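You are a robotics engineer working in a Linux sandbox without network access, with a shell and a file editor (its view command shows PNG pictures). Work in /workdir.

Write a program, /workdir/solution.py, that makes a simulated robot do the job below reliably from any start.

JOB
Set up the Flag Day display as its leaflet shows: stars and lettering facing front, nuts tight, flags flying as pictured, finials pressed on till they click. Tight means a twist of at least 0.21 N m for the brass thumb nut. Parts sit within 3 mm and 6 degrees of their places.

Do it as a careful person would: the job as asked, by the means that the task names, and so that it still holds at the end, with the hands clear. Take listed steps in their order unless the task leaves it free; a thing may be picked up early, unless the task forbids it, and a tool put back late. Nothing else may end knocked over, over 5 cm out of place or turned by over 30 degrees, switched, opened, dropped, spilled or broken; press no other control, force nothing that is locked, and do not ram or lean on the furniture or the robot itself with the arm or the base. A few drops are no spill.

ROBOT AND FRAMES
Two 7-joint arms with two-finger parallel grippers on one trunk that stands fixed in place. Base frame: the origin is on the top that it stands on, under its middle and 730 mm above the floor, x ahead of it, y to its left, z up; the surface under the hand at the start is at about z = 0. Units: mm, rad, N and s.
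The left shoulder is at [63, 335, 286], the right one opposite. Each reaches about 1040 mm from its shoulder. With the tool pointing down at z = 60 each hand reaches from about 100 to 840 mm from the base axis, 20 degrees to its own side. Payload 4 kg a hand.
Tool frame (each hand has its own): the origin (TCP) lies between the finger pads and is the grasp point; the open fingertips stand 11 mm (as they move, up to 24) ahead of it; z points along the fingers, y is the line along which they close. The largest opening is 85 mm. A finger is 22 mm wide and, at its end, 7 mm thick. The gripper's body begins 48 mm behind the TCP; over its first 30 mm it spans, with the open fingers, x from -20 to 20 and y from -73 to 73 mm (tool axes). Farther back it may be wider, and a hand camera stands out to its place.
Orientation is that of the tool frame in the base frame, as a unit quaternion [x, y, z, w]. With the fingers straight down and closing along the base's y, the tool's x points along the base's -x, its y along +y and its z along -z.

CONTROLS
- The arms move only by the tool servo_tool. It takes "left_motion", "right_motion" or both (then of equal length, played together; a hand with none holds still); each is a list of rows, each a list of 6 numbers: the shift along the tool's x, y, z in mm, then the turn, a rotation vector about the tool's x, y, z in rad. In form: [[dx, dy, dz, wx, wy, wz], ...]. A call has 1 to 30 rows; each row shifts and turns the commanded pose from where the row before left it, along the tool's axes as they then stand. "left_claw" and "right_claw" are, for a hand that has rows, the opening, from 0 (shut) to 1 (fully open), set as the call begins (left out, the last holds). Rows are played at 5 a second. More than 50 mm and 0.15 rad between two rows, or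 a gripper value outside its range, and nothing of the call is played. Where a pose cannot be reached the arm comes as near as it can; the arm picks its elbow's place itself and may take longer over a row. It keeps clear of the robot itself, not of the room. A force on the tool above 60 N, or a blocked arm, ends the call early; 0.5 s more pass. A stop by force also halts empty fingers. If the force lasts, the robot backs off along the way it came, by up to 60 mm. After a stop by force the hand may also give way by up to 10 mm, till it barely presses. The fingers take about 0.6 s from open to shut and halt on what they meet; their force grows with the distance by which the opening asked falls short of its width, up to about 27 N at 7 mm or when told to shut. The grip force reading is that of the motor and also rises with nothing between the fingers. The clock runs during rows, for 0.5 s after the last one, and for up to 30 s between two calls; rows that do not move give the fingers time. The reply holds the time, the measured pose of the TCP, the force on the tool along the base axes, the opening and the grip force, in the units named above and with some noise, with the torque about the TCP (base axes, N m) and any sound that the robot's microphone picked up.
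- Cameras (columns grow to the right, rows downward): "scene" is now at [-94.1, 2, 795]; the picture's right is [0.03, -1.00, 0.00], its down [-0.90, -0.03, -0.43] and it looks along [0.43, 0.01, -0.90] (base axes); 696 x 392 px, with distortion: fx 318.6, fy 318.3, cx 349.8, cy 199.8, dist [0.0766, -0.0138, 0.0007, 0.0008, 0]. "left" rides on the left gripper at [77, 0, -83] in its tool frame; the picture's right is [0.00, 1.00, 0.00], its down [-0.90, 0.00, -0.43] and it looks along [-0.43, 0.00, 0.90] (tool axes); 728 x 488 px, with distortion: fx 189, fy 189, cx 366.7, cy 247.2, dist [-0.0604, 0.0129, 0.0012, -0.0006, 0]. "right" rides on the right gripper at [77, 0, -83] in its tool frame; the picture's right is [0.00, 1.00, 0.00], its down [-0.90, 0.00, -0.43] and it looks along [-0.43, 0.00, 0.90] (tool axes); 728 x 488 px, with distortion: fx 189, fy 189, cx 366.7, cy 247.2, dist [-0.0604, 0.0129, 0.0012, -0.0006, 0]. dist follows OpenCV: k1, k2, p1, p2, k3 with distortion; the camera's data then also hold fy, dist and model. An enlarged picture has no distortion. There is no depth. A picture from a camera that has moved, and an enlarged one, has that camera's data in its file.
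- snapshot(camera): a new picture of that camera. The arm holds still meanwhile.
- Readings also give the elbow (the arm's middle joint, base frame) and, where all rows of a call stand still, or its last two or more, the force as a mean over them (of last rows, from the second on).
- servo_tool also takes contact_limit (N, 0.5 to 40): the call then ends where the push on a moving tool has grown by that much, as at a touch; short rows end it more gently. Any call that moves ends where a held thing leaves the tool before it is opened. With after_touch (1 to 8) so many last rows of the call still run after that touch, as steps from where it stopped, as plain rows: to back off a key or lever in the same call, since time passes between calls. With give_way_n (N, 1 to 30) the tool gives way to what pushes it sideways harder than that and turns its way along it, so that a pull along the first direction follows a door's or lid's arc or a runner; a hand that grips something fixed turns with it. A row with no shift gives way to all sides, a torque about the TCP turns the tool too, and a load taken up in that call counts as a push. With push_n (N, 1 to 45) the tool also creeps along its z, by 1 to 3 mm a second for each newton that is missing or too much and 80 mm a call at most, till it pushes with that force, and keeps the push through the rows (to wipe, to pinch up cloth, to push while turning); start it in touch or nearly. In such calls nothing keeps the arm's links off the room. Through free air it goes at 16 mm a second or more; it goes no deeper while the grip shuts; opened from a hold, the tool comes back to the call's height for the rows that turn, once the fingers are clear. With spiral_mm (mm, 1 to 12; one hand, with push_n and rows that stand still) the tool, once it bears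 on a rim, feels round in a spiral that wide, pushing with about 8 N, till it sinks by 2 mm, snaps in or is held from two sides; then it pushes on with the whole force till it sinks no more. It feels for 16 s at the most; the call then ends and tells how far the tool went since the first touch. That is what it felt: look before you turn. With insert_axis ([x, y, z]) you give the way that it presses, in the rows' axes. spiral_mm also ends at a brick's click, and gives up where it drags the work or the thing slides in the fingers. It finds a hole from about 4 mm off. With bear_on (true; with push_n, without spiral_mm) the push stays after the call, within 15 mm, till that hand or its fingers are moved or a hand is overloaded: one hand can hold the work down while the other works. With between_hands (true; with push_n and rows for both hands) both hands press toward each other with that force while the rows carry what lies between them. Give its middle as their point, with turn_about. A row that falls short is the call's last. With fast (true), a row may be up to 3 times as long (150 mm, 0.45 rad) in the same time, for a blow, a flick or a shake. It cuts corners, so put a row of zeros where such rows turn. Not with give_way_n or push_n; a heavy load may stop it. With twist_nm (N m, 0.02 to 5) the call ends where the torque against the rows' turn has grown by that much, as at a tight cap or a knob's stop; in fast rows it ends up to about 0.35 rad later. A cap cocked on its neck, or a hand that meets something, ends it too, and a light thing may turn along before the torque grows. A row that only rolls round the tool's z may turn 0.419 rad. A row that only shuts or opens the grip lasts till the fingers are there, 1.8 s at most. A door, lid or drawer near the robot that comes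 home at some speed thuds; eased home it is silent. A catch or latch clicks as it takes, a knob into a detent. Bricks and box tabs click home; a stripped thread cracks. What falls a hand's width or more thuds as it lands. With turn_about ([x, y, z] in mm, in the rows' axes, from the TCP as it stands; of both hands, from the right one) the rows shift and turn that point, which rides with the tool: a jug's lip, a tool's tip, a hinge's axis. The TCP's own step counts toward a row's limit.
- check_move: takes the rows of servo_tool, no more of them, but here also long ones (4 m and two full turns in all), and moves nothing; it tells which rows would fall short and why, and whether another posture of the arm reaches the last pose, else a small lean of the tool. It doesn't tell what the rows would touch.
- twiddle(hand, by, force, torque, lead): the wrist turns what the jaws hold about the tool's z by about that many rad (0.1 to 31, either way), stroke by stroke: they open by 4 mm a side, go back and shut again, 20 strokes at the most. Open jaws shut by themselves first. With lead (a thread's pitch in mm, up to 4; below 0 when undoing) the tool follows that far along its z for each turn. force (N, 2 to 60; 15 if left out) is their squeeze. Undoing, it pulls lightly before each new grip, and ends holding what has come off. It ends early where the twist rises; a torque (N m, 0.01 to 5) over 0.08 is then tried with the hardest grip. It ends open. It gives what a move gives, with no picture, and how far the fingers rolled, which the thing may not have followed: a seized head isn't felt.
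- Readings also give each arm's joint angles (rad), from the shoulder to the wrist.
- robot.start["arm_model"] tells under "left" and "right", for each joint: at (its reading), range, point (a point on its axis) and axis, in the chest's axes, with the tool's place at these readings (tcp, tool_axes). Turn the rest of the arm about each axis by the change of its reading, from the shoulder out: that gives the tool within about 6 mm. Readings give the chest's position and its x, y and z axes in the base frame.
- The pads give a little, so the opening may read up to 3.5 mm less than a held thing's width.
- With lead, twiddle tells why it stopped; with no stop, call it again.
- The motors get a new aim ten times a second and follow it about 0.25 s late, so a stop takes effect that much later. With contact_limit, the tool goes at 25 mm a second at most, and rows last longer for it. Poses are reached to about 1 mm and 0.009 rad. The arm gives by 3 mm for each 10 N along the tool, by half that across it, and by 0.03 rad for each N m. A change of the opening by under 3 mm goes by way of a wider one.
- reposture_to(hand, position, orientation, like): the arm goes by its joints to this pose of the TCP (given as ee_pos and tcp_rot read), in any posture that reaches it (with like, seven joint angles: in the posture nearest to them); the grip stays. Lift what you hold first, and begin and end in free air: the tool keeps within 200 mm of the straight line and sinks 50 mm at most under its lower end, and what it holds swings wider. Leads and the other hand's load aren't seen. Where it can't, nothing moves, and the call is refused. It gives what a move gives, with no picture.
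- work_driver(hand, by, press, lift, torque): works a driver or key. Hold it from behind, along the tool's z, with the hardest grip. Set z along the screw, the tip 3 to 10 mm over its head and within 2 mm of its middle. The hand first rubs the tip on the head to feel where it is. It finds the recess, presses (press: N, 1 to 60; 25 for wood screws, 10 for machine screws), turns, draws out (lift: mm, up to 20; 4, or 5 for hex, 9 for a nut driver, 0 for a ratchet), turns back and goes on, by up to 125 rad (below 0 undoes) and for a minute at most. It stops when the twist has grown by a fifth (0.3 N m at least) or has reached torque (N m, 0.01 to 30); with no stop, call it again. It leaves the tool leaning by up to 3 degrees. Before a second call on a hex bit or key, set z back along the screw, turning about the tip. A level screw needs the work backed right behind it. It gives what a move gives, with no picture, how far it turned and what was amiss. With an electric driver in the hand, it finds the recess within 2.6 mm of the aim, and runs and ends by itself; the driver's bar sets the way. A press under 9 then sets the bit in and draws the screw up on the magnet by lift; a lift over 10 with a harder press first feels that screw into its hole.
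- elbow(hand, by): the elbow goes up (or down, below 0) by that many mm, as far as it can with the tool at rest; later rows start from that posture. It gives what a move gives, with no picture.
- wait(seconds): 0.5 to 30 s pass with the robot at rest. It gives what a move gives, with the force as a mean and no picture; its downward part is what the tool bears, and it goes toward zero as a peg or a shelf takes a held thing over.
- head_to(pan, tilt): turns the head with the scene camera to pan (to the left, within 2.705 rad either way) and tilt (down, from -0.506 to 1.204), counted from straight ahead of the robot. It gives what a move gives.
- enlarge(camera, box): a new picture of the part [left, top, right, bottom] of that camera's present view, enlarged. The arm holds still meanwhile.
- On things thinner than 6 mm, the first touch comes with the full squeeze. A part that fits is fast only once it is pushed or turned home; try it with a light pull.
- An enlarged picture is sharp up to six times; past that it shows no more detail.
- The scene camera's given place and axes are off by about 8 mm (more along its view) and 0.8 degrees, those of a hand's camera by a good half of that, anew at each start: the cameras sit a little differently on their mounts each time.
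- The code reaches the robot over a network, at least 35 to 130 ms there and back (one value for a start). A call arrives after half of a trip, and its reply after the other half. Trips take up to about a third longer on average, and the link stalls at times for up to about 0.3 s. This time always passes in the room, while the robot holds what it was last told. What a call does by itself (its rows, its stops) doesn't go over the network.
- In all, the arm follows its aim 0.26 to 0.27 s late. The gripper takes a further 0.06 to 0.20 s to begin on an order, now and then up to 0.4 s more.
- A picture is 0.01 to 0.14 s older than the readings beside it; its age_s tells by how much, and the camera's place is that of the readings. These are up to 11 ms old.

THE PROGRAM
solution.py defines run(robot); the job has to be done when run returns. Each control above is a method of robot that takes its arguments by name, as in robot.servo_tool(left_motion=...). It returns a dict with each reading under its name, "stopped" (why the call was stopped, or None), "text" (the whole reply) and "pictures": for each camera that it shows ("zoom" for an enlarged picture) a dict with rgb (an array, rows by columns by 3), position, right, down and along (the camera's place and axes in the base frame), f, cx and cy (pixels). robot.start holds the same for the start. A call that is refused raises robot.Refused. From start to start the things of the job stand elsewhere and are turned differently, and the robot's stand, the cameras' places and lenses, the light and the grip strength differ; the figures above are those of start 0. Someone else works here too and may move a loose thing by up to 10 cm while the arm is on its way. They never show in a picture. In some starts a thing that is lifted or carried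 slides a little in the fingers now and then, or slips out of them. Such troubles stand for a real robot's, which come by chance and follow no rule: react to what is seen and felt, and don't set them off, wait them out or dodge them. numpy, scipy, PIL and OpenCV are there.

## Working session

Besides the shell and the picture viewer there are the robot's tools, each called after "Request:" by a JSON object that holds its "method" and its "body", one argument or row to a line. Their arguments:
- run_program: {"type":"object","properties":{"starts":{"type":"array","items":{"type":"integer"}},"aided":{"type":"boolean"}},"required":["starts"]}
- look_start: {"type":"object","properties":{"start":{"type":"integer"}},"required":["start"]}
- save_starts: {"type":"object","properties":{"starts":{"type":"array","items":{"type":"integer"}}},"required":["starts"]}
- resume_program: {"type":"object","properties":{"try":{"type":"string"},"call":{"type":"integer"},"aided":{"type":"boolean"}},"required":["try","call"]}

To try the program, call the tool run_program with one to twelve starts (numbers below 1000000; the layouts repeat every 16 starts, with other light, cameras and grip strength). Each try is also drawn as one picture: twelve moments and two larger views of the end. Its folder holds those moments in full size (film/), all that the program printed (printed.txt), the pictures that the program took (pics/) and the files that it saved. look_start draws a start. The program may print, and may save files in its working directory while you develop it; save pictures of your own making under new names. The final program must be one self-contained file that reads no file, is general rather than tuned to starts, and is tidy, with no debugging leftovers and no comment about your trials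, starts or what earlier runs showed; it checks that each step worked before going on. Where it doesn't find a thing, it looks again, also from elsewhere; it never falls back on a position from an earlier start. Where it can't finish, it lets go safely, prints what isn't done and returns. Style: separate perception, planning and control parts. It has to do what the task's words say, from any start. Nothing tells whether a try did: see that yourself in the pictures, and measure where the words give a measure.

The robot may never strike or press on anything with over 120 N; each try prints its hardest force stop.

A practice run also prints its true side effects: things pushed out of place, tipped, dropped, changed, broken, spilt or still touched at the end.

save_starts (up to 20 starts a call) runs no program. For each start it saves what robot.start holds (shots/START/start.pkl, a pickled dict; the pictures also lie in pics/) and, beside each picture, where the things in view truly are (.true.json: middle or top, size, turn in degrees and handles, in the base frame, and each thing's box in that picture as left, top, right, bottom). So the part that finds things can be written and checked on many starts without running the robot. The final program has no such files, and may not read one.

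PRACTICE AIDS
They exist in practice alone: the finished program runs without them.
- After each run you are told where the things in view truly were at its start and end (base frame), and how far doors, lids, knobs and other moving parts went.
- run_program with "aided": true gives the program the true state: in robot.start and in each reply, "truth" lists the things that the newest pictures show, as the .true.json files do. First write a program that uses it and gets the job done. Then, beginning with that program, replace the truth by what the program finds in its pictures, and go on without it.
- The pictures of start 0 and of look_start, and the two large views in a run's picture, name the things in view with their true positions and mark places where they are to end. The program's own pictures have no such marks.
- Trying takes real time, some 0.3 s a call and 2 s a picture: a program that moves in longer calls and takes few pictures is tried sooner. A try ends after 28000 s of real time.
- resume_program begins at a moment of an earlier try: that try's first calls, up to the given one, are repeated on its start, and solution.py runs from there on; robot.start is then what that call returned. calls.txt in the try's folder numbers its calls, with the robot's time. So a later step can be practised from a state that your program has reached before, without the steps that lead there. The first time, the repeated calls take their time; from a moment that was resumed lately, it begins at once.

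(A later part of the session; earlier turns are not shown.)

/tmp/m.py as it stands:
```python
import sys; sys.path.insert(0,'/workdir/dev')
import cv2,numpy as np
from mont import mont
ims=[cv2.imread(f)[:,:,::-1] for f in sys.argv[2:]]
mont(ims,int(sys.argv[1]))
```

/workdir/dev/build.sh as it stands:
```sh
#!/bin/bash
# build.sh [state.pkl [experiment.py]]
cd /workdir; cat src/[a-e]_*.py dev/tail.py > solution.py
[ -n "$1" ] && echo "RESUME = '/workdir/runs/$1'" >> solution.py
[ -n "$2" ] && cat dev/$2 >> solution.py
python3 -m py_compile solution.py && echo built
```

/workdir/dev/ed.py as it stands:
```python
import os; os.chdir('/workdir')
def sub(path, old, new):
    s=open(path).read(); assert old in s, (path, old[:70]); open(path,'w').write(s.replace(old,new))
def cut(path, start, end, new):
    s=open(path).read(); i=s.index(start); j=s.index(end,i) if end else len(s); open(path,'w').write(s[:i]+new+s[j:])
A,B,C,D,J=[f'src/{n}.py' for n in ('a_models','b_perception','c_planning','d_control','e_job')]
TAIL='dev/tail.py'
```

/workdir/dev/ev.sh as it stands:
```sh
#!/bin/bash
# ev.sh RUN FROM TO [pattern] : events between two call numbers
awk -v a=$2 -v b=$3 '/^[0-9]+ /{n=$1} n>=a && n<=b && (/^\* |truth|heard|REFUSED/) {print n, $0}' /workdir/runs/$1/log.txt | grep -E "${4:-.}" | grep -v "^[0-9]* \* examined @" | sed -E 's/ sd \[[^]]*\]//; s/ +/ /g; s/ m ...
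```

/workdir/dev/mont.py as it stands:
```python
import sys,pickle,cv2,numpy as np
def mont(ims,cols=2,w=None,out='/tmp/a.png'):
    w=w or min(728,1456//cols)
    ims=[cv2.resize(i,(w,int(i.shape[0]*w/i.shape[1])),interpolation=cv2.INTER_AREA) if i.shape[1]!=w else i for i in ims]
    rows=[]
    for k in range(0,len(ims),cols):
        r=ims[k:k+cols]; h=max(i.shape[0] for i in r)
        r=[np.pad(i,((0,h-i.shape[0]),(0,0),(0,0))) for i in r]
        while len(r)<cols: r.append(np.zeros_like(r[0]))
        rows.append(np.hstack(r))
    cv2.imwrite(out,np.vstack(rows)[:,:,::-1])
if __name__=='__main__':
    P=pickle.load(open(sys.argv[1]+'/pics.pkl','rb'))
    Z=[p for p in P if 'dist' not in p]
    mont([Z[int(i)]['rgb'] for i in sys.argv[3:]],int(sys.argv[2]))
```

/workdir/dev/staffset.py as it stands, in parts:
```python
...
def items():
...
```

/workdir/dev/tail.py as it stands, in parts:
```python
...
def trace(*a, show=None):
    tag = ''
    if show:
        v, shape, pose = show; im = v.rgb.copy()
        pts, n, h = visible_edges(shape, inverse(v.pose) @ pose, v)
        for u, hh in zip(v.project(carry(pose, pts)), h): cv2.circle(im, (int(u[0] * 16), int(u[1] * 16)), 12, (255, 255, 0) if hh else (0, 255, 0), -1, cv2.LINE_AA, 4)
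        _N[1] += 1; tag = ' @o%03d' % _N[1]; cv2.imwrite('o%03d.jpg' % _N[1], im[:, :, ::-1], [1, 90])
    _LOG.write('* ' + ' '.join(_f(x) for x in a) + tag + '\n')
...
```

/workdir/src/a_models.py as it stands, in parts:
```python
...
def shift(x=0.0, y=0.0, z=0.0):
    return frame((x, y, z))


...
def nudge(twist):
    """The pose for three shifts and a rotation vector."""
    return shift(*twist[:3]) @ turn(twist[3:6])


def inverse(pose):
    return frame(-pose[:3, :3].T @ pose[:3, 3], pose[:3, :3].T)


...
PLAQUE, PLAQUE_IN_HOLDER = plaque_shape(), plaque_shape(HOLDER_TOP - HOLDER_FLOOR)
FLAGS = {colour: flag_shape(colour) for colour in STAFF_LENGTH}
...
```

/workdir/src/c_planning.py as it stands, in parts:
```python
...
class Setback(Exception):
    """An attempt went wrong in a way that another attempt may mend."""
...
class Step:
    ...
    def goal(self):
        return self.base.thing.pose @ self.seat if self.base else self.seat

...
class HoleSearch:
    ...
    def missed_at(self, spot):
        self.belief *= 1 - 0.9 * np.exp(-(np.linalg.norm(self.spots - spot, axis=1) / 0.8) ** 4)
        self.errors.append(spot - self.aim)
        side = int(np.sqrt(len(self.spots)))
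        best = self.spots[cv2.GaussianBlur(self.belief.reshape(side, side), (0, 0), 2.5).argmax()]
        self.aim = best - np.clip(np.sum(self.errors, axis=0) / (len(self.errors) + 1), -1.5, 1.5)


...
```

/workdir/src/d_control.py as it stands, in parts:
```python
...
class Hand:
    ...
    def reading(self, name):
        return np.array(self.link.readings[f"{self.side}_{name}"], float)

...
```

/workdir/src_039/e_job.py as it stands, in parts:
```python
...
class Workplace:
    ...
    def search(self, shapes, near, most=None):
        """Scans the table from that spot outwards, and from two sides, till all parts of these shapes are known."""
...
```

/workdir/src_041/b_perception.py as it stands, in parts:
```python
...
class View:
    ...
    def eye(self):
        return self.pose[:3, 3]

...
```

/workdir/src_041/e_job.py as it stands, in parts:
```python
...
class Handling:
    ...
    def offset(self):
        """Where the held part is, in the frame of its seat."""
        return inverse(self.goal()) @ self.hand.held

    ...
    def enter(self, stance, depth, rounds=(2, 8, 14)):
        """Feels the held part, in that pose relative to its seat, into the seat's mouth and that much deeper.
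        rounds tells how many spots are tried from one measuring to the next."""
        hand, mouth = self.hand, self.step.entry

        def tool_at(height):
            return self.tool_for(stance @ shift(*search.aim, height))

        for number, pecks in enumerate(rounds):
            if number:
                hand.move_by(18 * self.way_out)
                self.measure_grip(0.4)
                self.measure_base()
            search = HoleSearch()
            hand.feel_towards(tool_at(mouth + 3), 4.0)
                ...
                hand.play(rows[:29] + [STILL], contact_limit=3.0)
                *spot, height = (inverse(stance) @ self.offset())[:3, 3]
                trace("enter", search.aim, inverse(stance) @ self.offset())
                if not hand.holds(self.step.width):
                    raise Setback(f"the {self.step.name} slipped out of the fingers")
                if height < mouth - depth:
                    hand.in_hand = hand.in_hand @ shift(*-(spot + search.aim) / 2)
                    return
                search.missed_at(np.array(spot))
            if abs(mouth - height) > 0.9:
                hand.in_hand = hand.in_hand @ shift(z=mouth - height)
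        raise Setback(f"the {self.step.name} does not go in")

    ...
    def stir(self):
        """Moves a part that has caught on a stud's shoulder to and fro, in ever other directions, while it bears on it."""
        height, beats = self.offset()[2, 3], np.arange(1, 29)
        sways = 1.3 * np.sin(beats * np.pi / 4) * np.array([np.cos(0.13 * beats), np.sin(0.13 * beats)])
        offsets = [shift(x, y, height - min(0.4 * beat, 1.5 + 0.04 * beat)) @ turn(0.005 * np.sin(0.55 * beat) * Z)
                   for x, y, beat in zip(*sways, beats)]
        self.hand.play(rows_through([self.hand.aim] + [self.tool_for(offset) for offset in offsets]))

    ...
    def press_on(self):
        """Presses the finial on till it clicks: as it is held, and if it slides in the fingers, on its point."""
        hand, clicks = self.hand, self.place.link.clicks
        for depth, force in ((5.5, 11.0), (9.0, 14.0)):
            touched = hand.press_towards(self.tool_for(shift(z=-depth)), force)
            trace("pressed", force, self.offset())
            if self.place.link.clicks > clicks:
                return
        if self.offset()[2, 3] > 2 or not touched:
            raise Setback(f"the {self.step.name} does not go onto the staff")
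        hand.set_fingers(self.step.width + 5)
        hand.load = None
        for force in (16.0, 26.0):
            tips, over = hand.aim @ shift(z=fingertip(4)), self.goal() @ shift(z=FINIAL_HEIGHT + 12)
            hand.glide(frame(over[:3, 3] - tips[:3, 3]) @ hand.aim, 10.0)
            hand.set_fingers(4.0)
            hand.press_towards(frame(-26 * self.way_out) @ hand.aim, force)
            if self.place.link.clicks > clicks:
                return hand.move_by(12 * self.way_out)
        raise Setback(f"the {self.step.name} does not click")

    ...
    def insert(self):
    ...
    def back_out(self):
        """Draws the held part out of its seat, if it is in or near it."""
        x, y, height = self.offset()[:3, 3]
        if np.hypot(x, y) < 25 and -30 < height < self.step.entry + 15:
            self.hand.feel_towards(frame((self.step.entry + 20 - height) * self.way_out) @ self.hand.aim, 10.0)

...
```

```bash
cd /workdir/runs/041_start135; awk '/^[0-9]+ /{n=$1} n>=316 && n<=334' log.txt | cut -c1-150; python3 /tmp/m.py 3 o049.jpg o050.jpg o051.jpg o053.jpg o055.jpg o057.jpg
```

```text
316 servo {lim: 6.0} 12r[0.43 -0.03 54.75] r t718 p[237.5 -499.4 29.2] F[0.6 0.1 0.1] w27.8 g0 
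317 servo {claw: 0.0} 3r0 r t719 p[237.5 -499.4 29.4] F[0.0 -0.2 1.0] w15.7 g28 
318 servo  3r[-7.0 0.0 -12.12] r t720 p[238.6 -498.8 42.8] F[0.3 0.5 1.1] w15.7 g27 
319 servo  10r[-121.36 -0.34 -207.32] r t723 p[237.8 -497.5 284.2] F[-0.1 -0.4 -0.2] w15.7 g28 
320 repos  r t731 p[352.4 -198.3 330.1] F[0.4 -0.9 0.0] w15.7 g28 dq0.04 
321 servo  6r[69.04 97.85 72.47] r t733 p[350.8 -198.8 190.0] F[0.4 0.0 0.2] w15.7 g28 
322 enlar {'right' 'box': [298 254 419 335]}
* in hand <-0.56 0.08 -0.15 | 0.64 0.74 -0.02> fit[sup 0.94/0.92 n 147 v [-0.36 -0.09 -0.03] mr [11.1 13.  -0.4] sd [0.41 0.06 0.09]] @o049
323 enlar {'right' 'box': [264 165 447 288]}
* base [0.08, 2.31, -0.02] fit[sup 0.87/0.67 n 103 v [-0.15  0.29  0.  ] mr [-1.5 -4.4  0. ] sd [0.06 0.13 0.  ]] @o050
# checkpoint 323
324 servo {lim: 4.0} 5r[11.24 -0.56 13.55] r t734 p[350.6 -201.0 186.8] F[-0.4 0.0 -0.5] w15.7 g27  row 3 (right) TOUCH
325 servo {lim: 3.0} 30r[12.98 -0.3 17.36] r t736 p[348.3 -201.4 186.4] F[-0.2 0.4 0.5] w15.7 g27  row 5 (right) TOUCH
* enter [0.0, 0.0] <0.06 0.16 25.40 | 0.01 -0.66 0.06>
326 servo {lim: 3.0} 30r[10.35 -0.46 16.96] r t738 p[348.6 -201.6 186.6] F[0.4 -0.3 1.1] w15.7 g28  row 8 (right) TOUCH
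* enter [-0.23, -0.68] <0.44 -0.00 25.43 | 0.01 -0.66 0.06>
327 servo  3r[-9.45 -0.07 -15.32] r t739 p[349.7 -189.7 199.7] F[-0.5 -0.1 0.1] w15.7 g28 
328 enlar {'right' 'box': [298 232 420 314]}
* in hand <17.55 -0.07 8.40 | 0.18 -13.53 0.14> fit[sup 0.64/0.25 n 81 v [ 3.92 -0.26  0.46] mr [ 3.4 13.9 -0.2] sd [0.89 0.11 0.32]] @o051
329 enlar {'right' 'box': [270 155 447 273]}
* base [-0.18, 1.01, -0.0] fit[sup 0.98/0.95 n 105 v [-0.12 -0.18  0.  ] mr [-1.4 -4.3  0. ] sd [0.07 0.16 0.  ]] @o052
330 servo {lim: 4.0} 5r[12.75 0.44 11.34] r t743 p[342.4 -197.8 187.3] F[-0.4 0.2 0.0] w15.7 g28 
331 servo {lim: 3.0} 15r[2.52 0.12 8.12] r t747 p[341.1 -204.4 181.5] F[-0.6 -0.3 -0.4] w15.7 g28 
* enter [0.0, 0.0] <-0.07 -1.21 4.79 | 0.02 -0.61 -0.02>
332 servo {lim: 11.0} 14r[2.99 -0.46 9.55] r t750 p[341.1 -211.1 174.7] F[1.0 -0.1 -0.7] w15.7 g28 
* pressed 11.00 <0.90 -0.12 -4.70 | 0.02 -0.61 -0.02>
333 servo {lim: 14.0} 6r[1.04 0.05 3.34] r t752 p[339.8 -213.5 171.2] F[0.1 -0.5 0.5] w15.7 g28 
* pressed 14.00 <-0.13 0.38 -8.96 | 0.01 -0.66 0.08>
* setback while seating: the finial of the left red flag does not go onto the staff
334 servo {lim: 10.0} 9r[-11.88 -0.27 -37.1] r t754 p[345.0 -185.4 199.0] F[0.2 0.0 -0.5] w15.7 g28 
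```

View /tmp/a.png

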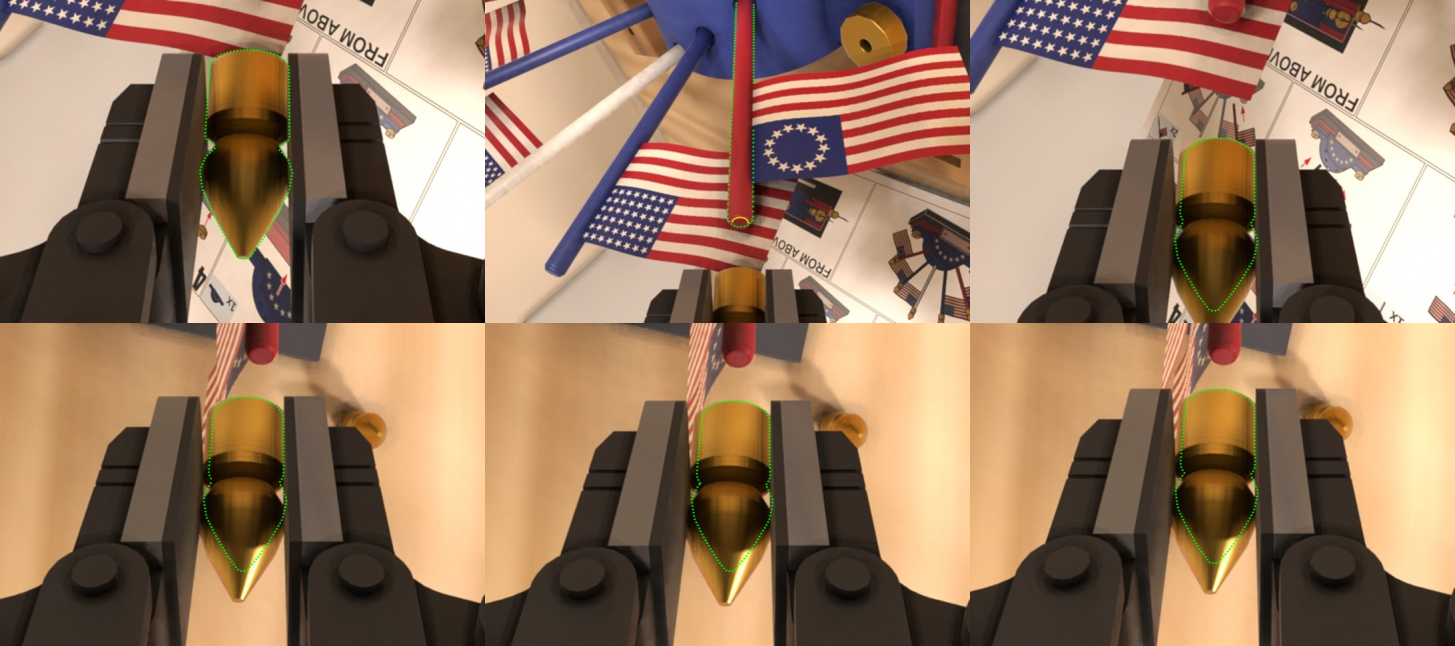

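```bash
cd /workdir; python3 - <<'E'
import glob,re,collections
c=collections.Counter(); 
for d in sorted(glob.glob('/workdir/runs/03[59]_*')+glob.glob('/workdir/runs/04[01]_*')):
    name=None;L=open(d+'/log.txt').read().split('\n'); run=d.split('/')[-1]; hs=[]
    def flush():
        if name and len(hs)>2: print(run,name,' '.join(hs[:14]))
    for i,l in enumerate(L):
        if m:=re.match(r'\* plan (.*?) (left|right) [\d.]+ <',l): flush(); name=m[1]; hs=[]
        if m:=re.match(r'\* enter .*<(\S+) (\S+) (\S+)',l):
            if 'nut' not in name: hs.append('%.0f'%float(m[3]))
        if m:=re.match(r'\* pressed (\S+) <(\S+) (\S+) (\S+)',l):
            ck='heard' in L[i-1]; c[m[1],ck]+=1
            if m[1]=='14.00' and not ck: print('   noclick',run,name,m.groups()[1:])
    flush()
print(c)
E
```

```text
035_start101 plaque 6 6 5 5 21
035_start102 finial of the right red flag 10 10 10 10 9 9 4
035_start103 plaque 5 15 7 6 6
035_start103 finial of the right blue flag 9 10 9 9 10 10 9 10 9 9 9 9 9 9
035_start104 plaque 6 8 6 7 19
035_start104 white flag 21 21 21 20 20
035_start105 finial of the left blue flag 8 7 4
035_start105 finial of the left blue flag 8 9 7 7 5
035_start105 finial of the left blue flag 12 12 10 10 10 10 10 10 10 10 10 10 10 10
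035_start105 finial of the left blue flag 9 10 9 9 9 9 9 10
035_start106 plaque 5 7 7 6 18
035_start106 finial of the left red flag 10 10 10 10 10 10 10 10 10 10 10 10 10 10
035_start106 finial of the left blue flag 12 12 10 10 10 10 10 5
035_start108 plinth 28 34 28 28
035_start108 plaque 6 5 5
035_start108 finial of the left red flag 10 10 10 10 10 10 10 10 10 10 10 10 10 10
035_start112 plinth 28 28 28 36 28
035_start112 plaque 6 5 7 6 20
035_start112 plaque 6 8 9 8 5 5 20
035_start112 finial of the left red flag 10 10 10 10 4
039_start115 left blue flag 29 29 30 30 29 29 29 29 30 29 29 29 29 30
040_start0 left blue flag 29 29 21
041_start126 white flag 38 38 22
041_start126 finial of the white flag 8 8 5
041_start129 right red flag 30 30 30 30 30 30 30 30 30 30 21
041_start134 plinth 35 30 35 29 26
   noclick 041_start135 finial of the left red flag ('-0.13', '0.38', '-8.96')
   noclick 041_start135 finial of the left red flag ('0.01', '-2.77', '-1.87')
041_start135 finial of the left red flag 25 25 5 13 12 9 8 4
041_start135 finial of the left red flag 11 11 10 10 10 10 10 10 4
Counter({('11.00', True): 122, ('11.00', False): 38, ('14.00', True): 23, ('7.00', True): 7, ('7.00', False): 6, ('14.00', False): 2})
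```

```bash
cd /workdir/dev; grep -h "^\* pressed" ../runs/041_*/log.txt | sed -E 's/.*<(\S+) (\S+) (\S+).*/\1 \2 \3/' | awk '{printf "%.1f/%.1f ", sqrt($1*$1+$2*$2), $3}'; echo; W=150 ./ev.sh 041_start134 36 100; W=150 ./ev.sh 041_start135 485 530
```

```text
1.2/-1.1 0.2/-0.9 0.6/-0.9 0.9/0.0 1.0/-0.2 0.8/-0.0 0.6/-0.3 0.5/-1.5 0.6/-1.7 1.0/-0.1 0.6/-1.2 0.8/-0.7 0.9/-0.2 0.5/-0.1 0.2/-1.1 0.7/-2.1 0.5/-0.6 0.6/-1.7 0.7/-0.6 0.2/-0.5 0.4/-0.4 0.8/-0.9 0.9/-0.3 0.4/-0.3 0.1/-0.5 0.4/0.2 0.4/-0.8 1.0/-0.3 0.3/-0.4 0.5/-0.6 0.4/-0.6 0.5/0.4 1.2/-0.8 1.5/0.2 1.2/-0.6 0.3/-0.2 0.6/-0.1 0.4/-0.1 1.0/-0.9 0.6/-0.5 0.4/-0.4 0.5/0.1 0.5/-0.7 0.5/-0.1 0.2/-0.8 0.9/-0.5 2.1/-1.4 1.6/-0.6 0.6/-0.5 0.5/-0.7 0.3/0.5 0.2/-0.3 1.3/0.1 1.8/-1.0 0.4/-1.1 0.3/0.8 0.5/-0.4 0.5/-0.9 1.2/-0.8 1.4/0.4 0.9/-4.7 0.4/-9.0 2.0/-1.6 2.8/-1.9 0.8/-0.8 0.5/-0.1 1.7/-0.8 1.1/-0.3 2.1/-0.4 1.1/-0.5 0.7/-1.0 1.6/-1.0 0.1/-0.7 0.7/-0.5 1.1/-0.1 
38 * seen plinth <277.6 251.8 0.00 | 0.00 0.00 9.01> fit[sup 0.94/0.75 n 131 v [-1.98 0.35 0. ]]
38 * seen nut <376.7 155.6 0.00 | 0.00 0.00 0.82> fit[sup 0.97/0.88 n 28 v [0.2 0.18 0. ]]
38 * seen nut <350.8 39.6 0.00 | 0.00 0.00 -5.92> fit[sup 1.00/1.00 n 22 v [0.26 0.38 0. ]]
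38 * seen finial <114.9 218.6 0.00 | 0.00 0.00 0.00> fit[sup 0.83/0.33 n 24 v [-0.35 0.69 0. ]]
38 * seen finial <70.2 38.0 0.00 | 0.00 0.00 0.00> fit[sup 0.96/0.89 n 27 v [-0.27 -0.55 0. ]]
38 * seen finial <142.5 7.05 0.00 | 0.00 0.00 0.00> fit[sup 0.97/0.91 n 29 v [-0.21 -0.39 0. ]]
38 * seen plaque <408.8 62.8 5.00 | 0.00 0.00 85.1> fit[sup 0.98/0.96 n 51 v [ 0.42 -0.02 0. ]]
38 * foot <243.4 20.5 -0.00 | 0.00 0.00 -87.0> 0.00
38 * leaflet <465.0 -48.0 0.00 | 0.00 0.00 -90.0> 0.00
38 * leaflet <675.0 440.0 0.00 | 0.00 0.00 -90.0> 0.00
38 * finial <142.5 7.12 0.00 | 0.00 0.00 0.00> 29
38 * finial <69.6 38.4 0.00 | 0.00 0.00 0.00> 27
38 * nut <350.6 39.6 0.00 | 0.00 0.00 21.9> 28
38 * finial <144.3 53.1 0.00 | 0.00 0.00 0.00> 34
38 * finial <149.2 -73.7 0.00 | 0.00 0.00 0.00> 25
38 * plinth <278.1 251.1 0.00 | 0.00 0.00 9.14> 149
38 * arch <323.2 365.9 0.00 | 0.00 0.00 -176.4> 131
38 * finial <114.9 218.8 0.00 | 0.00 0.00 0.00> 22
38 * white flag <355.2 -182.0 10.0 | 0.00 2.00 -77.5> 0.00
38 * blue flag <300.5 -194.1 10.0 | 0.00 2.00 -77.5> 0.00
38 * blue flag <245.9 -206.2 10.0 | 0.00 2.00 -77.5> 0.00
38 * red flag <191.2 -218.4 10.0 | 0.00 2.00 -77.5> 0.00
38 * red flag <136.5 -230.5 10.0 | 0.00 2.00 -77.5> 0.00
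38 * nut <376.7 155.6 0.00 | 0.00 0.00 0.82> 27
38 * plaque <408.8 62.8 5.00 | 0.00 0.00 -94.8> 50
38 * plan plinth right 0.34 <-4.97 0.00 22.8 | 180.0 15.0 180.0> <255.4 21.1 17.8 | 0.00 0.00 -87.0>
41 * pick plinth <278.1 251.1 0.00 | 0.00 0.00 -170.8> fit[sup 1.00/1.00 n 216 v [ 0.41 -0.33 0. ]] @o001
42 * SETBACK the fingers met something on their way to the part for the plinth
47 * seen plinth <338.5 199.2 0.00 | 0.00 0.00 12.8> fit[sup 1.00/1.00 n 136 v [-4.86 -0.37 0. ]]
51 * examined plinth <338.7 199.8 0.00 | 0.00 0.00 12.9> fit[sup 0.85/0.51 n 475 v [0.22 0.56 0. ]] @o002
51 * plan plinth right 0.34 <-0.00 0.00 21.2 | 180.0 0.00 180.0> <255.4 21.1 17.8 | 0.00 0.00 -87.0>
54 * pick plinth <338.7 199.8 0.00 | 0.00 0.00 -167.0> fit[sup 1.00/1.00 n 212 v [ 0.27 -0.73 0. ]] @o004
61 * in hand <-0.38 0.24 -0.00 | 0.00 0.06 -0.24> fit[sup 1.00/1.00 n 167 v [-0.37 0.24 -0. ]] @o005
62 * base [-0.11, -0.37, 0.0] fit[sup 1.00/1.00 n 67 v [-0.12 -0.37 0. ]] @o006
64 * enter [0.0, 0.0] <0.41 -0.04 35.1 | 0.16 0.06 -0.35>
65 * enter [-0.6, 0.02] <-0.69 0.11 29.6 | 0.16 0.05 -0.03>
67 * home <0.04 0.04 22.6 | 0.17 0.38 -0.02>
68 * stirred <-0.34 0.14 22.6 | -0.16 0.06 -0.03>
70 * home <-0.30 0.09 22.6 | 0.00 0.22 -0.03>
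71 * stirred <0.53 -0.02 23.3 | 0.08 0.14 -0.03>
73 * home <0.11 0.17 22.9 | 0.00 0.22 -0.03>
74 * stirred <-0.16 0.22 24.1 | 0.08 0.14 -0.03>
76 * home <0.24 0.07 22.6 | 0.01 0.38 -0.03>
77 * stirred <-0.40 0.16 23.9 | 0.17 0.22 -0.02>
79 * home <-0.13 0.07 22.7 | 0.25 0.30 -0.02>
80 * stirred <0.68 -0.08 24.1 | -0.08 -0.02 -0.03>
82 * home <0.29 -0.13 22.5 | 0.00 0.22 -0.03>
83 * stirred <0.03 0.17 23.3 | 0.25 0.13 -0.02>
85 * home <0.67 0.09 22.6 | 0.41 0.29 -0.02>
86 * stirred <0.68 -0.02 23.5 | 0.08 -0.02 -0.03>
88 * home <0.93 0.18 22.5 | 0.41 0.13 -0.10>
88 * setback while seating: the plinth does not come home
91 * in hand <-0.62 0.06 0.00 | 0.10 0.18 0.10> fit[sup 1.00/1.00 n 167 v [-0.59 0.05 0. ]] @o007
92 * base [-0.21, 0.25, 0.0] fit[sup 1.00/1.00 n 66 v [-0.21 0.25 0. ]] @o008
94 * enter [0.0, 0.0] <1.11 -0.89 34.7 | 0.01 -0.00 -0.16>
95 * enter [-0.56, 0.45] <0.30 -0.52 29.2 | 0.09 0.08 -0.08>
97 * home <-0.24 -0.61 22.6 | -0.07 0.24 -0.08>
98 * stirred <0.36 -0.58 22.4 | 0.10 0.24 -0.08>
100 * home <1.12 -0.72 22.5 | 0.09 0.08 -0.08>
488 * in hand <-2.58 -0.60 -0.47 | -1.30 1.93 -0.02> fit[sup 0.90/0.85 n 145 v [-2.04 -0.24 -0.11]] @o077
489 * base [-0.05, 2.95, -0.03] fit[sup 0.83/0.70 n 106 v [-0.27 -0.18 0. ]] @o078
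491 * enter [0.0, 0.0] <-0.24 0.32 10.5 | 0.04 0.17 -0.08>
492 * enter [0.32, -0.56] <-0.21 -0.03 10.6 | 0.14 0.19 -0.05>
494 * in hand <0.41 -0.08 -0.04 | -0.14 -0.10 -0.00> fit[sup 0.91/0.86 n 148 v [ 0.38 -0.04 -0.06]] @o079
495 * base [-2.4, -0.29, -0.02] fit[sup 0.74/0.57 n 107 v [ 0.19 -0.1 0. ]] @o080
497 * enter [0.0, 0.0] <-0.06 0.14 10.4 | -0.27 -0.27 -0.11>
498 * enter [0.23, -0.67] <0.07 -0.72 10.3 | -0.27 -0.27 -0.11>
500 * in hand <0.20 -0.03 -0.02 | -0.07 -0.13 -0.00> fit[sup 0.91/0.79 n 147 v [ 0.16 -0.01 -0.04]] @o081
501 * base [-0.31, 2.81, -0.03] fit[sup 0.83/0.69 n 113 v [ 0.04 -0.05 0. ]] @o082
503 * enter [0.0, 0.0] <0.66 -0.26 10.4 | 0.04 0.03 -0.23>
504 * enter [-0.53, 0.33] <-0.37 0.14 10.1 | 0.07 0.08 -0.32>
505 * enter [-0.07, 0.95] <0.17 1.66 10.3 | 0.04 0.03 -0.23>
505 * setback while seating: the finial of the left red flag does not go in
508 * in hand <0.16 0.01 0.00 | 0.02 -0.19 -0.00> fit[sup 0.91/0.80 n 145 v [ 0.11 -0. -0.03]] @o083
509 * base [0.09, 3.03, -0.03] fit[sup 0.87/0.67 n 110 v [0.43 0.46 0. ]] @o084
511 * enter [0.0, 0.0] <0.13 0.02 10.2 | -0.26 -0.07 0.06>
512 * enter [-0.66, -0.01] <-0.35 -0.06 4.29 | -0.19 0.08 0.17>
513 513 servo {lim: 11.0} 14r[7.15 -0.29 6.99] r t1158 p[343.8 -216.3 162.2] F[-0.3 0.3 0.3] w15.9 g28 row 14 (right) TOUCH heard=snap
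513 * pressed 11.0 <0.37 1.05 -0.47 | 0.05 -0.50 0.20>
516 * flag fit[sup 0.71/0.50 n 79 v [ 0.03 -0.04 0. ]] fit[sup 0.84/0.67 n 47 v [0.01 0.03 0. ] mr [-21.8 5.6 0. ] sd [0.29 0.3 0. ]] <0.68 -0.77 0.01
516 * twist left red flag 0.00
521 * flag fit[sup 0.77/0.17 n 103 v [-0.04 -0.01 0. ]] fit[sup 0.84/0.73 n 97 v [-0.11 -0.06 0. ] mr [31.8 0.2 0. ] sd [0.26 0.28 0. ]] <-0.50 0.27 0
521 * twist right red flag -2.50
```

```bash
cd /workdir; python3 - <<'E'
import glob,re,collections
c=collections.defaultdict(list)
for d in sorted(glob.glob('/workdir/runs/039_*')+glob.glob('/workdir/runs/04[01]_*')):
    name=None;n=0
    for l in open(d+'/log.txt').read().split('\n')+['* plan x right 0.0 <']:
        if m:=re.match(r'\* plan (.*?) (left|right) [\d.]+ <',l):
            if name and name.split()[-1] in('plinth','arch','flag') and 'finial' not in name: c[name.split()[-1]].append(n)
            name=m[1]; n=0
        n+=l.startswith('* stirred')
for k,v in c.items(): print(k,sorted(collections.Counter(v).items()))
E
awk '/^[0-9]+ /{n=$1} n>=66 && n<=75 || n>=99 && n<=110' runs/041_start134/log.txt | cut -c1-130; cut -c1-200 /tmp/a.txt
```

```text
plinth [(0, 28), (1, 7), (2, 1), (5, 1), (15, 1)]
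arch [(0, 43), (1, 10), (2, 1), (3, 1)]
flag [(0, 145), (1, 3), (2, 1)]
66 servo {lim: 6.0} 11r[0.07 0.04 24.7] r t163 p[254.9 20.7 61.4] F[2.4 -0.7 -0.1] w57.9 g33  row 5 (right) TOUCH
67 servo {lim: 4.0} 29r[0.06 0.04 28.76] r t164 p[254.9 21.1 61.3] F[3.1 -0.5 0.9] w57.9 g32  row 3 (right) TOUCH
* home <0.04 0.04 22.60 | 0.17 0.38 -0.02>
68 servo  28r[0.04 0.06 2.58] r t170 p[255.1 21.6 61.3] F[0.7 -1.6 5.0] w57.9 g32 
* stirred <-0.34 0.14 22.60 | -0.16 0.06 -0.03>
69 servo {lim: 6.0} 8r[0.02 0.0 16.98] r t171 p[255.1 21.5 61.3] F[1.2 -0.6 -0.8] w57.9 g33  row 3 (right) TOUCH
70 servo {lim: 4.7} 29r[0.03 0.0 25.98] r t173 p[255.0 21.5 61.3] F[1.5 -0.1 -0.3] w57.9 g32  row 5 (right) TOUCH
* home <-0.30 0.09 22.60 | 0.00 0.22 -0.03>
71 servo  28r[0.0 0.02 0.0] r t179 p[254.9 20.7 62.0] F[1.4 0.2 0.3] w57.9 g32 
* stirred <0.53 -0.02 23.30 | 0.08 0.14 -0.03>
72 servo {lim: 6.0} 8r[0.02 0.0 16.98] r t180 p[255.1 20.8 61.4] F[-0.1 -0.2 2.8] w57.9 g33  row 3 (right) TOUCH
73 servo {lim: 5.4} 29r[0.03 0.0 25.98] r t181 p[255.1 21.1 61.6] F[0.7 -1.0 1.5] w57.9 g33  row 4 (right) TOUCH
* home <0.11 0.17 22.90 | 0.00 0.22 -0.03>
74 servo  28r[-0.0 0.02 -0.3] r t188 p[255.1 21.4 62.8] F[2.8 -0.1 -0.7] w57.9 g32 
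* stirred <-0.16 0.22 24.10 | 0.08 0.14 -0.03>
75 servo {lim: 6.0} 8r[0.02 0.0 17.28] r t189 p[255.0 21.4 61.4] F[1.0 -0.5 0.5] w57.9 g32  row 3 (right) TOUCH
99 servo {lim: 6.0} 8r[0.07 0.03 16.98] r t249 p[254.8 19.9 61.1] F[3.1 -0.4 2.2] w57.9 g32  row 3 (right) TOUCH
100 servo {lim: 4.7} 29r[0.11 0.04 25.98] r t250 p[254.8 19.8 61.2] F[3.1 -1.8 1.3] w57.9 g33  row 4 (right) TOUCH
* home <1.12 -0.72 22.50 | 0.09 0.08 -0.08>
101 servo  28r[0.0 0.02 0.1] r t256 p[254.8 19.8 61.4] F[2.8 0.4 -0.8] w57.9 g33 
* stirred <1.12 -0.72 22.70 | 0.09 0.08 -0.08>
102 servo {lim: 6.0} 8r[0.07 0.03 16.88] r t257 p[254.9 19.7 61.2] F[0.4 -0.4 1.5] w57.9 g33  row 3 (right) TOUCH
103 servo {lim: 5.4} 29r[0.11 0.04 25.88] r t259 p[254.8 19.9 61.1] F[2.3 0.1 0.5] w57.9 g33  row 4 (right) TOUCH
* home <0.96 -0.71 22.40 | 0.10 0.24 -0.08>
104 servo  28r[0.0 0.02 0.1] r t265 p[254.9 19.9 62.4] F[4.4 0.1 -1.0] w57.9 g32 
* stirred <1.02 -0.61 23.70 | 0.09 0.08 -0.08>
105 servo {lim: 6.0} 8r[0.07 0.03 16.78] r t266 p[255.0 20.1 61.3] F[2.3 -0.2 0.2] w57.9 g33  row 3 (right) TOUCH
106 servo {lim: 6.1} 29r[0.11 0.04 25.78] r t268 p[255.0 20.0 61.2] F[3.0 -1.0 0.5] w57.9 g33  row 6 (right) TOUCH
* home <0.87 -0.51 22.50 | 0.10 0.24 -0.08>
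107 servo  28r[-0.0 0.02 -0.1] r t274 p[254.9 20.2 62.2] F[4.5 0.9 -0.7] w57.9 g33 
* stirred <0.75 -0.57 23.50 | 0.17 -0.00 -0.08>
108 servo {lim: 6.0} 8r[0.07 0.03 16.88] r t275 p[254.6 20.3 61.1] F[3.2 0.6 -0.8] w57.9 g33  row 3 (right) TOUCH
109 servo {lim: 6.8} 29r[0.11 0.04 25.88] r t276 p[254.6 20.5 61.0] F[3.2 0.2 -1.2] w57.9 g33  row 5 (right) TOUCH
* home <0.35 -0.88 22.30 | 0.10 0.24 -0.08>
110 servo  28r[0.0 0.02 0.2] r t283 p[254.8 19.6 61.6] F[4.7 1.2 0.0] w57.9 g32 
* stirred <1.29 -0.70 22.90 | 0.18 0.16 -0.08>
3 p:0.6 a:0.1 ln:0.1 rn:0.1 p:1.1/30 [180]wf:0.0 [-90]rbf:0.5 [180]lbf:0.2 [32]rrf@L:1.1/21 [90]lrf@L:0.8 flrf@L:0.6 frbf@L:1.1 frrf:1.0/30v flbf:0.5 fwf:0.1 28s
6 p:0.3 a@L:0.8 rn@L:0.1 ln:0.3 p:1.2/30 [180]wf:0.1 [90]lbf:0.2 [-90]rbf@L:0.5 [32]rrf@L:0.6/21 [148]lrf:1.8/21 frrf:0.6 flbf:0.6/30 frbf:0.2v fwf:0.0 flrf@L:1.1/30 29s
```

```bash
cd /workdir; awk '/^[0-9]+ /{n=$1} n>=58 && n<=66 || n>=88 && n<=96 || n>=116 && n<=126' runs/041_start134/log.txt | cut -c1-130; grep -m2 calibrated runs/041_start134/log.txt | cut -c1-200; cat dev/x1.py | head -30
```

```text
58 servo  5r[0.75 0.72 -99.9] r t147 p[340.3 199.5 135.5] F[-0.5 -0.4 -0.8] w57.9 g33 
59 repos  r t152 p[255.7 20.6 124.9] F[0.0 -0.6 -1.7] w57.9 g33 dq0.01 
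60 servo  2r[-0.03 -0.02 30.0] r t153 p[253.7 20.7 93.2] F[-0.2 -0.5 -0.6] w57.9 g33 
61 enlar {'right' 'box': [50 0 660 408]}
* in hand <-0.38 0.24 -0.00 | 0.00 0.06 -0.24> fit[sup 1.00/1.00 n 167 v [-0.37  0.24 -0.  ] mr [ 0.   1.  -4.2] sd [0.11 0.07 0.1
62 enlar {'right' 'box': [134 61 557 345]}
* base [-0.11, -0.37, 0.0] fit[sup 1.00/1.00 n 67 v [-0.12 -0.37  0.  ] mr [ 0.   0.  -1.1] sd [0.15 0.13 0.  ]] @o006
# checkpoint 62
63 servo {lim: 4.0} 5r[-0.24 -0.61 17.0] r t155 p[254.5 20.9 77.8] F[-0.6 0.3 -1.8] w57.9 g33 
64 servo {lim: 3.0} 18r[0.01 0.0 11.5] r t158 p[254.8 20.2 73.8] F[-0.8 -0.4 0.0] w57.9 g33  row 9 (right) TOUCH
* enter [0.0, 0.0] <0.41 -0.04 35.10 | 0.16 0.06 -0.35>
65 servo {lim: 3.0} 15r[0.61 0.02 7.37] r t161 p[254.9 21.3 68.3] F[2.2 -0.2 0.2] w57.9 g33 
* enter [-0.6, 0.02] <-0.69 0.11 29.60 | 0.16 0.05 -0.03>
66 servo {lim: 6.0} 11r[0.07 0.04 24.7] r t163 p[254.9 20.7 61.4] F[2.4 -0.7 -0.1] w57.9 g33  row 5 (right) TOUCH
88 servo {lim: 8.9} 29r[0.03 0.0 25.98] r t226 p[255.0 20.3 61.2] F[2.6 -0.4 1.6] w57.9 g32  row 6 (right) TOUCH
* home <0.93 0.18 22.50 | 0.41 0.13 -0.10>
* setback while seating: the plinth does not come home
89 servo {lim: 10.0} 8r[-0.03 -0.0 -33.7] r t229 p[252.8 20.0 94.4] F[0.3 -0.4 -0.3] w57.9 g32 
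90 servo  2r[-0.11 0.37 -2.52] r t230 p[253.0 21.3 97.4] F[-0.3 -0.6 -1.4] w57.9 g33 
91 enlar {'right' 'box': [51 0 662 409]}
* in hand <-0.62 0.06 0.00 | 0.10 0.18 0.10> fit[sup 1.00/1.00 n 167 v [-0.59  0.05  0.  ] mr [1.7 3.2 1.7] sd [0.1  0.08 0.1 ]] @
92 enlar {'right' 'box': [141 64 555 342]}
* base [-0.21, 0.25, 0.0] fit[sup 1.00/1.00 n 66 v [-0.21  0.25  0.  ] mr [0.  0.  0.1] sd [0.17 0.24 0.  ]] @o008
# checkpoint 92
93 servo {lim: 4.0} 5r[-0.31 0.24 17.0] r t232 p[254.2 20.0 79.7] F[0.1 0.0 -0.3] w57.9 g33 
94 servo {lim: 3.0} 20r[0.05 0.02 11.5] r t235 p[254.7 19.7 73.4] F[1.5 0.5 -1.4] w57.9 g33  row 15 (right) TOUCH
* enter [0.0, 0.0] <1.11 -0.89 34.70 | 0.01 -0.00 -0.16>
95 servo {lim: 3.0} 14r[0.58 0.46 6.96] r t238 p[255.0 20.5 67.9] F[2.6 0.1 0.3] w57.9 g33 
* enter [-0.56, 0.45] <0.30 -0.52 29.20 | 0.09 0.08 -0.08>
96 servo {lim: 6.0} 11r[-0.32 -0.44 24.7] r t240 p[254.9 20.7 61.3] F[2.3 0.4 -0.4] w57.9 g33  row 5 (right) TOUCH
116 servo  28r[0.0 0.02 -0.0] r t301 p[254.6 19.9 61.4] F[5.5 1.9 -1.6] w57.9 g33 
* stirred <0.98 -0.88 22.70 | 0.18 0.16 -0.08>
117 servo {lim: 6.0} 8r[0.07 0.03 16.68] r t302 p[254.6 19.7 61.0] F[3.3 1.6 -1.4] w57.9 g32  row 3 (right) TOUCH
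118 servo {lim: 8.9} 29r[0.11 0.04 25.68] r t304 p[254.6 19.7 61.0] F[3.3 0.7 0.5] w57.9 g32  row 6 (right) TOUCH
* home <1.09 -0.92 22.30 | 0.10 0.40 -0.08>
* setback while seating: the plinth does not come home
119 servo {lim: 10.0} 8r[-0.14 -0.06 -33.9] r t306 p[252.5 19.0 95.6] F[0.4 0.5 -0.6] w57.9 g33 
120 servo  3r[-1.93 -3.14 -33.31] r t307 p[249.6 17.1 127.6] F[0.1 0.7 -0.8] w57.9 g32 
121 repos  r t310 p[467.7 -34.8 237.5] F[0.3 0.2 -0.2] w57.9 g33 dq0.04 
122 enlar {'right' 'box': [0 0 431 288]}
123 servo  6r[-0.28 0.14 -140.5] r t312 p[466.4 -34.0 377.8] F[-0.2 -0.2 -0.7] w57.9 g32 
124 repos  r t322 p[467.5 75.2 296.9] F[0.0 0.0 -0.4] w57.9 g33 dq0.05 
125 servo  3r[0.07 -0.09 60.0] r t323 p[467.2 74.7 237.0] F[1.3 0.2 -0.8] w57.9 g32 
126 enlar {'right' 'box': [296 0 728 289]}
* display <-0.52 -0.93 0.00 | 0.00 0.00 0.06> fit[sup 0.88/0.78 n 303 v [-0.96  0.47  0.  ] mr [0. 0. 1.] sd [0.07 0.09 0.  ]] @o0
* calibrated <243.72 20.70 0.00 | 0.00 0.00 -87.03> fit[sup 0.98/0.95 n 976 v [-0.  0.  0.] mr [0.  0.  0.1] sd [0.04 0.04 0.  ]]
* calibrated <243.48 20.56 -0.00 | 0.00 0.00 -87.07> fit[sup 0.97/0.95 n 1016 v [0. 0. 0.] mr [0.  0.  0.1] sd [0.04 0.04 0.  ]]
def experiment(job):
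    H = job.handling; H.insert(); H.let_go(); H.inspect(); job.handling = None
    job.place.link.robot.first = dict(job.place.link.robot.first, truth=1)
    SHIFT['arch'] = (-50, 40, 0.2); SHIFT['left nut'] = (30, -60, -0.1); SHIFT['right nut'] = (40, 10, 0.1)
    for steps in job.stages[1:3]:
        while todo := [step for step in steps if step.thing is None]:
            job.persist(lambda: job.do_one_of(todo))
```

```bash
cd /workdir/dev; python3 - <<'E'
from ed import *
sub(J,'''        height, beats = self.offset()[2, 3], np.arange(1, 29)
''','''        push = self.hand.reading("force") @ self.goal()[:3, :2]
        self.hand.in_hand = self.hand.in_hand @ shift(*-np.clip(0.3 * push, -1, 1))      # yields to a push from the side
        height, beats = self.offset()[2, 3], np.arange(1, 29)
''')
sub(J,'''        hand, mouth = self.hand, self.step.entry

        def tool_at(height):''','''        hand, mouth = self.hand, self.step.entry
        leeway = 12.0 if self.shape in (PLAQUE, *FLAGS.values()) else 5.0       # how far it may have slid in the fingers unseen

        def tool_at(height):''')
sub(J,'''                search.missed_at(np.array(spot))
''','''                if height > mouth + leeway:
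                    raise Setback(f"something is in the way of the {self.step.name}")
                search.missed_at(np.array(spot))
''')
sub(J,'''        if self.offset()[2, 3] > 2 or not touched:
''','''        if not touched or np.linalg.norm(self.offset()[:3, 3]) > 2.5:
''')
E
cat > x5.py <<'E'
def experiment(job):
    H = job.handling; h = H.hand; rng = np.random.default_rng(1); base = h.in_hand.copy()
    for k in range(9):
        h.in_hand = base @ (nudge((*rng.normal(0, 0.6, 2), 0, 0, 0, rng.normal(0, 0.004))) if k else np.eye(4)); trace('TRIAL', k, inverse(base) @ h.in_hand)
        try: H.insert()
        except Setback as e: trace('setback', e)
        trace('torque', h.reading('torque'))
        H.back_out()
E
./build.sh 041_start134/state_62.pkl x5.py
```

```text
built
```

Request:
{"method": "resume_program", "body": {
  "try": "041_start134",
  "call": 62
}}

```text
start 134: the program ran to its end; ended at 574 s after 153 calls; force stops 0; side effects: fan plinth is still touched; picture: runs/044_start134/film.png
truly, at the start (base frame, mm): cast iron foot middle [244.0, 20.0, 27.0], turned -87.0 degrees; red plinth middle [279.0, 251.0, 6.0], turned 9.0 degrees; starred arch middle [323.0, 366.0, 32.0], turned -176.0 degrees; red-staffed tin flag middle [146.0, -273.0, 84.0], turned -77.0 degrees; blue-staffed tin flag middle [255.0, -247.0, 91.0], turned -77.0 degrees; white-staffed tin flag middle [364.0, -222.0, 99.0], turned -77.0 degrees; blue-staffed tin flag middle [310.0, -234.0, 91.0], turned -77.0 degrees; red-staffed tin flag middle [201.0, -260.0, 84.0], turned -77.0 degrees; flag day plaque middle [410.0, 62.0, 26.0], turned -95.0 degrees; gilt finial middle [115.0, 218.0, 17.0], turned -176.0 degrees; gilt finial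 middle [71.0, 38.0, 17.0], turned 95.0 degrees; gilt finial middle [145.0, 53.0, 17.0], turned -178.0 degrees; gilt finial middle [143.0, 7.0, 17.0], turned 89.0 degrees; gilt finial middle [150.0, -74.0, 17.0], turned -179.0 degrees; brass thumb nut middle [377.0, 156.0, 7.0], turned 169.0 degrees; brass thumb nut middle [351.0, 40.0, 7.0], turned -176.0 degrees
truly, at the end (base frame, mm): cast iron foot middle [244.0, 20.0, 27.0], turned -87.0 degrees; red plinth middle [255.0, 20.0, 80.0], turned 93.0 degrees; starred arch middle [323.0, 366.0, 32.0], turned -176.0 degrees; red-staffed tin flag middle [146.0, -273.0, 84.0], turned -77.0 degrees; blue-staffed tin flag middle [255.0, -247.0, 91.0], turned -77.0 degrees; white-staffed tin flag middle [364.0, -222.0, 99.0], turned -77.0 degrees; blue-staffed tin flag middle [310.0, -234.0, 91.0], turned -77.0 degrees; red-staffed tin flag middle [201.0, -260.0, 84.0], turned -77.0 degrees; flag day plaque middle [410.0, 62.0, 26.0], turned -95.0 degrees; gilt finial middle [115.0, 218.0, 17.0], turned -176.0 degrees; gilt finial middle [71.0, 38.0, 17.0], turned 95.0 degrees; gilt finial middle [145.0, 53.0, 17.0], turned -178.0 degrees; gilt finial middle [143.0, 7.0, 17.0], turned 89.0 degrees; gilt finial middle [150.0, -74.0, 17.0], turned -179.0 degrees; brass thumb nut middle [377.0, 156.0, 7.0], turned 169.0 degrees; brass thumb nut middle [351.0, 40.0, 7.0], turned -176.0 degrees
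```

```bash
cd /workdir; cat > dev/trials.sh <<'E'
awk '/TRIAL/{if(t)print t, "pecks", e, "stirs", s, "end", z, m; t=$0; e=s=0; m=""} /^\* enter/{e++} /^\* stirred/{s++} /^\* home/{z=$5} /setback|Error/{m=$0} END{print t, "pecks", e, "stirs", s, "end", z, m}' $1/log.txt
E
bash dev/trials.sh runs/044*; cut -c1-200 /tmp/a.txt | tail -n +3
```

```text
* TRIAL 0 <0.00 0.00 0.00 | 0.00 0.00 0.00> pecks 1 stirs 0 end 0.20 
* TRIAL 1 <0.21 0.49 0.00 | -0.00 0.00 0.08> pecks 1 stirs 0 end 0.30 
* TRIAL 2 <-0.78 0.54 0.00 | -0.00 0.00 0.10> pecks 3 stirs 0 end 0.20 
* TRIAL 3 <-0.32 0.35 0.00 | -0.00 0.00 0.08> pecks 1 stirs 6 end -0.71 
* TRIAL 4 <0.18 0.02 0.00 | -0.00 0.00 0.13> pecks 2 stirs 0 end -0.70 
* TRIAL 5 <-0.44 -0.10 0.00 | 0.00 0.00 -0.11> pecks 1 stirs 5 end -0.68 
* TRIAL 6 <0.36 0.02 0.00 | 0.00 0.00 -0.07> pecks 5 stirs 7 end 2.78 * setback the plinth does not come home
* TRIAL 7 <-0.47 -0.15 0.00 | -0.00 0.00 0.00> pecks 3 stirs 7 end 26.67 * setback the plinth does not come home
* TRIAL 8 <-0.17 0.78 0.00 | -0.00 0.00 0.23> pecks 4 stirs 4 end -0.10 
15 p:0.4 a@L:0.9/25 ln@L:0.1 rn@L:0.1 p@L:1.0/30 [90]wf@L:0.3 [-90]rbf@L:0.3 [-90]lbf@L:0.2 [35]rrf@L:0.8/32 [90]lrf@L:0.9v flrf@L:0.3 frrf@L:0.6/30 flbf@L:0.0 frbf@L:0.2 fwf@L:0.1 29s
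14 p:0.4 a:0.1 ln:0.1 rn:0.5 p:1.0/30 [180]wf:0.1 [90]rbf:0.8 [180]lbf:0.2 [-90]rrf:1.1v [118]lrf:0.5/21 flrf:0.7/30 frrf:0.8 flbf:0.1 frbf:0.1 fwf:0.1 31s
2 p:0.4 a:0.1 ln:0.1 rn:0.2 p:1.0/30 [180]wf:0.1 [90]rbf:0.8 [180]lbf:0.1v [30]rrf:1.1 [118]lrf:0.5/21 flrf:0.4/30 frrf:0.4 flbf:0.0 frbf:0.1 fwf:0.1 33s
0 p:0.4 a:0.1 ln:0.1 rn:0.1 p:1.1/30 [180]wf:0.1 [-90]rbf:0.7 [90]lbf:0.2 [-90]rrf:0.9 [116]lrf:0.7/33v flrf:0.4/30 frrf:0.2 flbf:0.0 frbf:0.1 fwf:0.1 33s
1 p:0.4 a:0.1 ln:0.2 rn:0.1 p:1.1/30 [180]wf:0.1 [90]rbf:0.6/21 [180]lbf:0.1v [-60]rrf:0.6 [118]lrf:0.5/21 flrf:0.4/30 frrf:0.1 flbf:0.1 frbf:0.1 fwf:0.1 33s
4 p:0.4 a:0.0 ln:0.1 rn:0.1 p:1.1/30 [180]wf:0.1 [-90]rbf:0.6 [180]lbf:0.1 [118]lrf:0.4/21 [-90]rrf@L:0.7 frrf@L:0.0 flbf@L:0.1 frbf@L:0.0 fwf@L:0.1 flrf:0.5 31s
5 p:0.4 a:0.1 ln:0.1 rn:0.1 p:1.1/30 [180]wf:0.1 [90]rbf:0.8 [180]lbf:0.2 [-90]rrf:1.0 [118]lrf:0.6/21v flrf:0.6/30 frrf:0.3 flbf:0.1 frbf:0.0 fwf:0.1 30s
7 p:0.4 a:0.2 ln:0.1 rn:0.1 p:1.1/30 [180]wf:0.1 [-90]rbf:0.3 [180]lbf:0.1 [-90]rrf:0.4 [90]lrf:0.3v frrf:0.6/30 flbf:0.3/30 frbf:0.1 fwf:0.1 flrf@L:0.5 34s
8 p:0.4 a:0.1 ln:0.1 rn:0.1 p:1.0/30 [180]wf:0.1 [90]rbf:0.8 [180]lbf:0.2 [-60]rrf:1.0 [116]lrf:0.6/33 flrf:0.4/30 frrf:0.2 flbf:0.0 frbf:0.0 fwf:0.1 29s
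9 p:0.4 a:0.1 ln:0.1 rn:0.2 p:1.0/30 [180]wf:0.1 [90]rbf:0.8 [180]lbf:0.2v [-120]rrf:0.9 [116]lrf:0.6/33 flrf:0.5/30 frrf:0.1 flbf:0.1 frbf:0.0 fwf:0.1 27s
10 p:0.4 a:0.0 ln:0.1 rn:0.1 p:1.1/30 [180]wf:0.1 [90]rbf:0.8 [180]lbf:0.2 [-60]rrf:0.8 [116]lrf:0.6/33v flrf:0.5/30 frrf:0.1 flbf:0.1 frbf:0.1 fwf:0.1 25s
11 p:0.4 a:0.1 ln:0.2 rn:0.1 p:1.1/30 [180]wf:0.1 [-90]rbf:0.4 [180]lbf:0.1 [90]lrf:0.5/33v [32]rrf@L:1.2/21 frrf@L:0.1 flbf@L:0.2 frbf@L:0.1 fwf@L:0.0 flrf:0.4 28s
12 p:0.5 a:0.1 ln:0.5 rn:0.1 p:1.1/30 [180]wf:0.1 [-90]rbf:0.7 [180]lbf:0.1v [-90]rrf:0.5 [116]lrf:0.6/33 flrf:0.4/30 frrf:0.0 flbf:0.1 frbf:0.0 fwf:0.1 27s
13 p:0.4 a:0.1 ln:0.1 rn:0.4 p:1.5 [180]wf:0.1 [-90]rbf:0.5 [180]lbf:0.1 [-60]rrf:0.9 [90]lrf:0.3v flrf:0.5/30 frrf:0.6 frbf:0.5/30 fwf:0.3/30 flbf:0.4/30 27s
```

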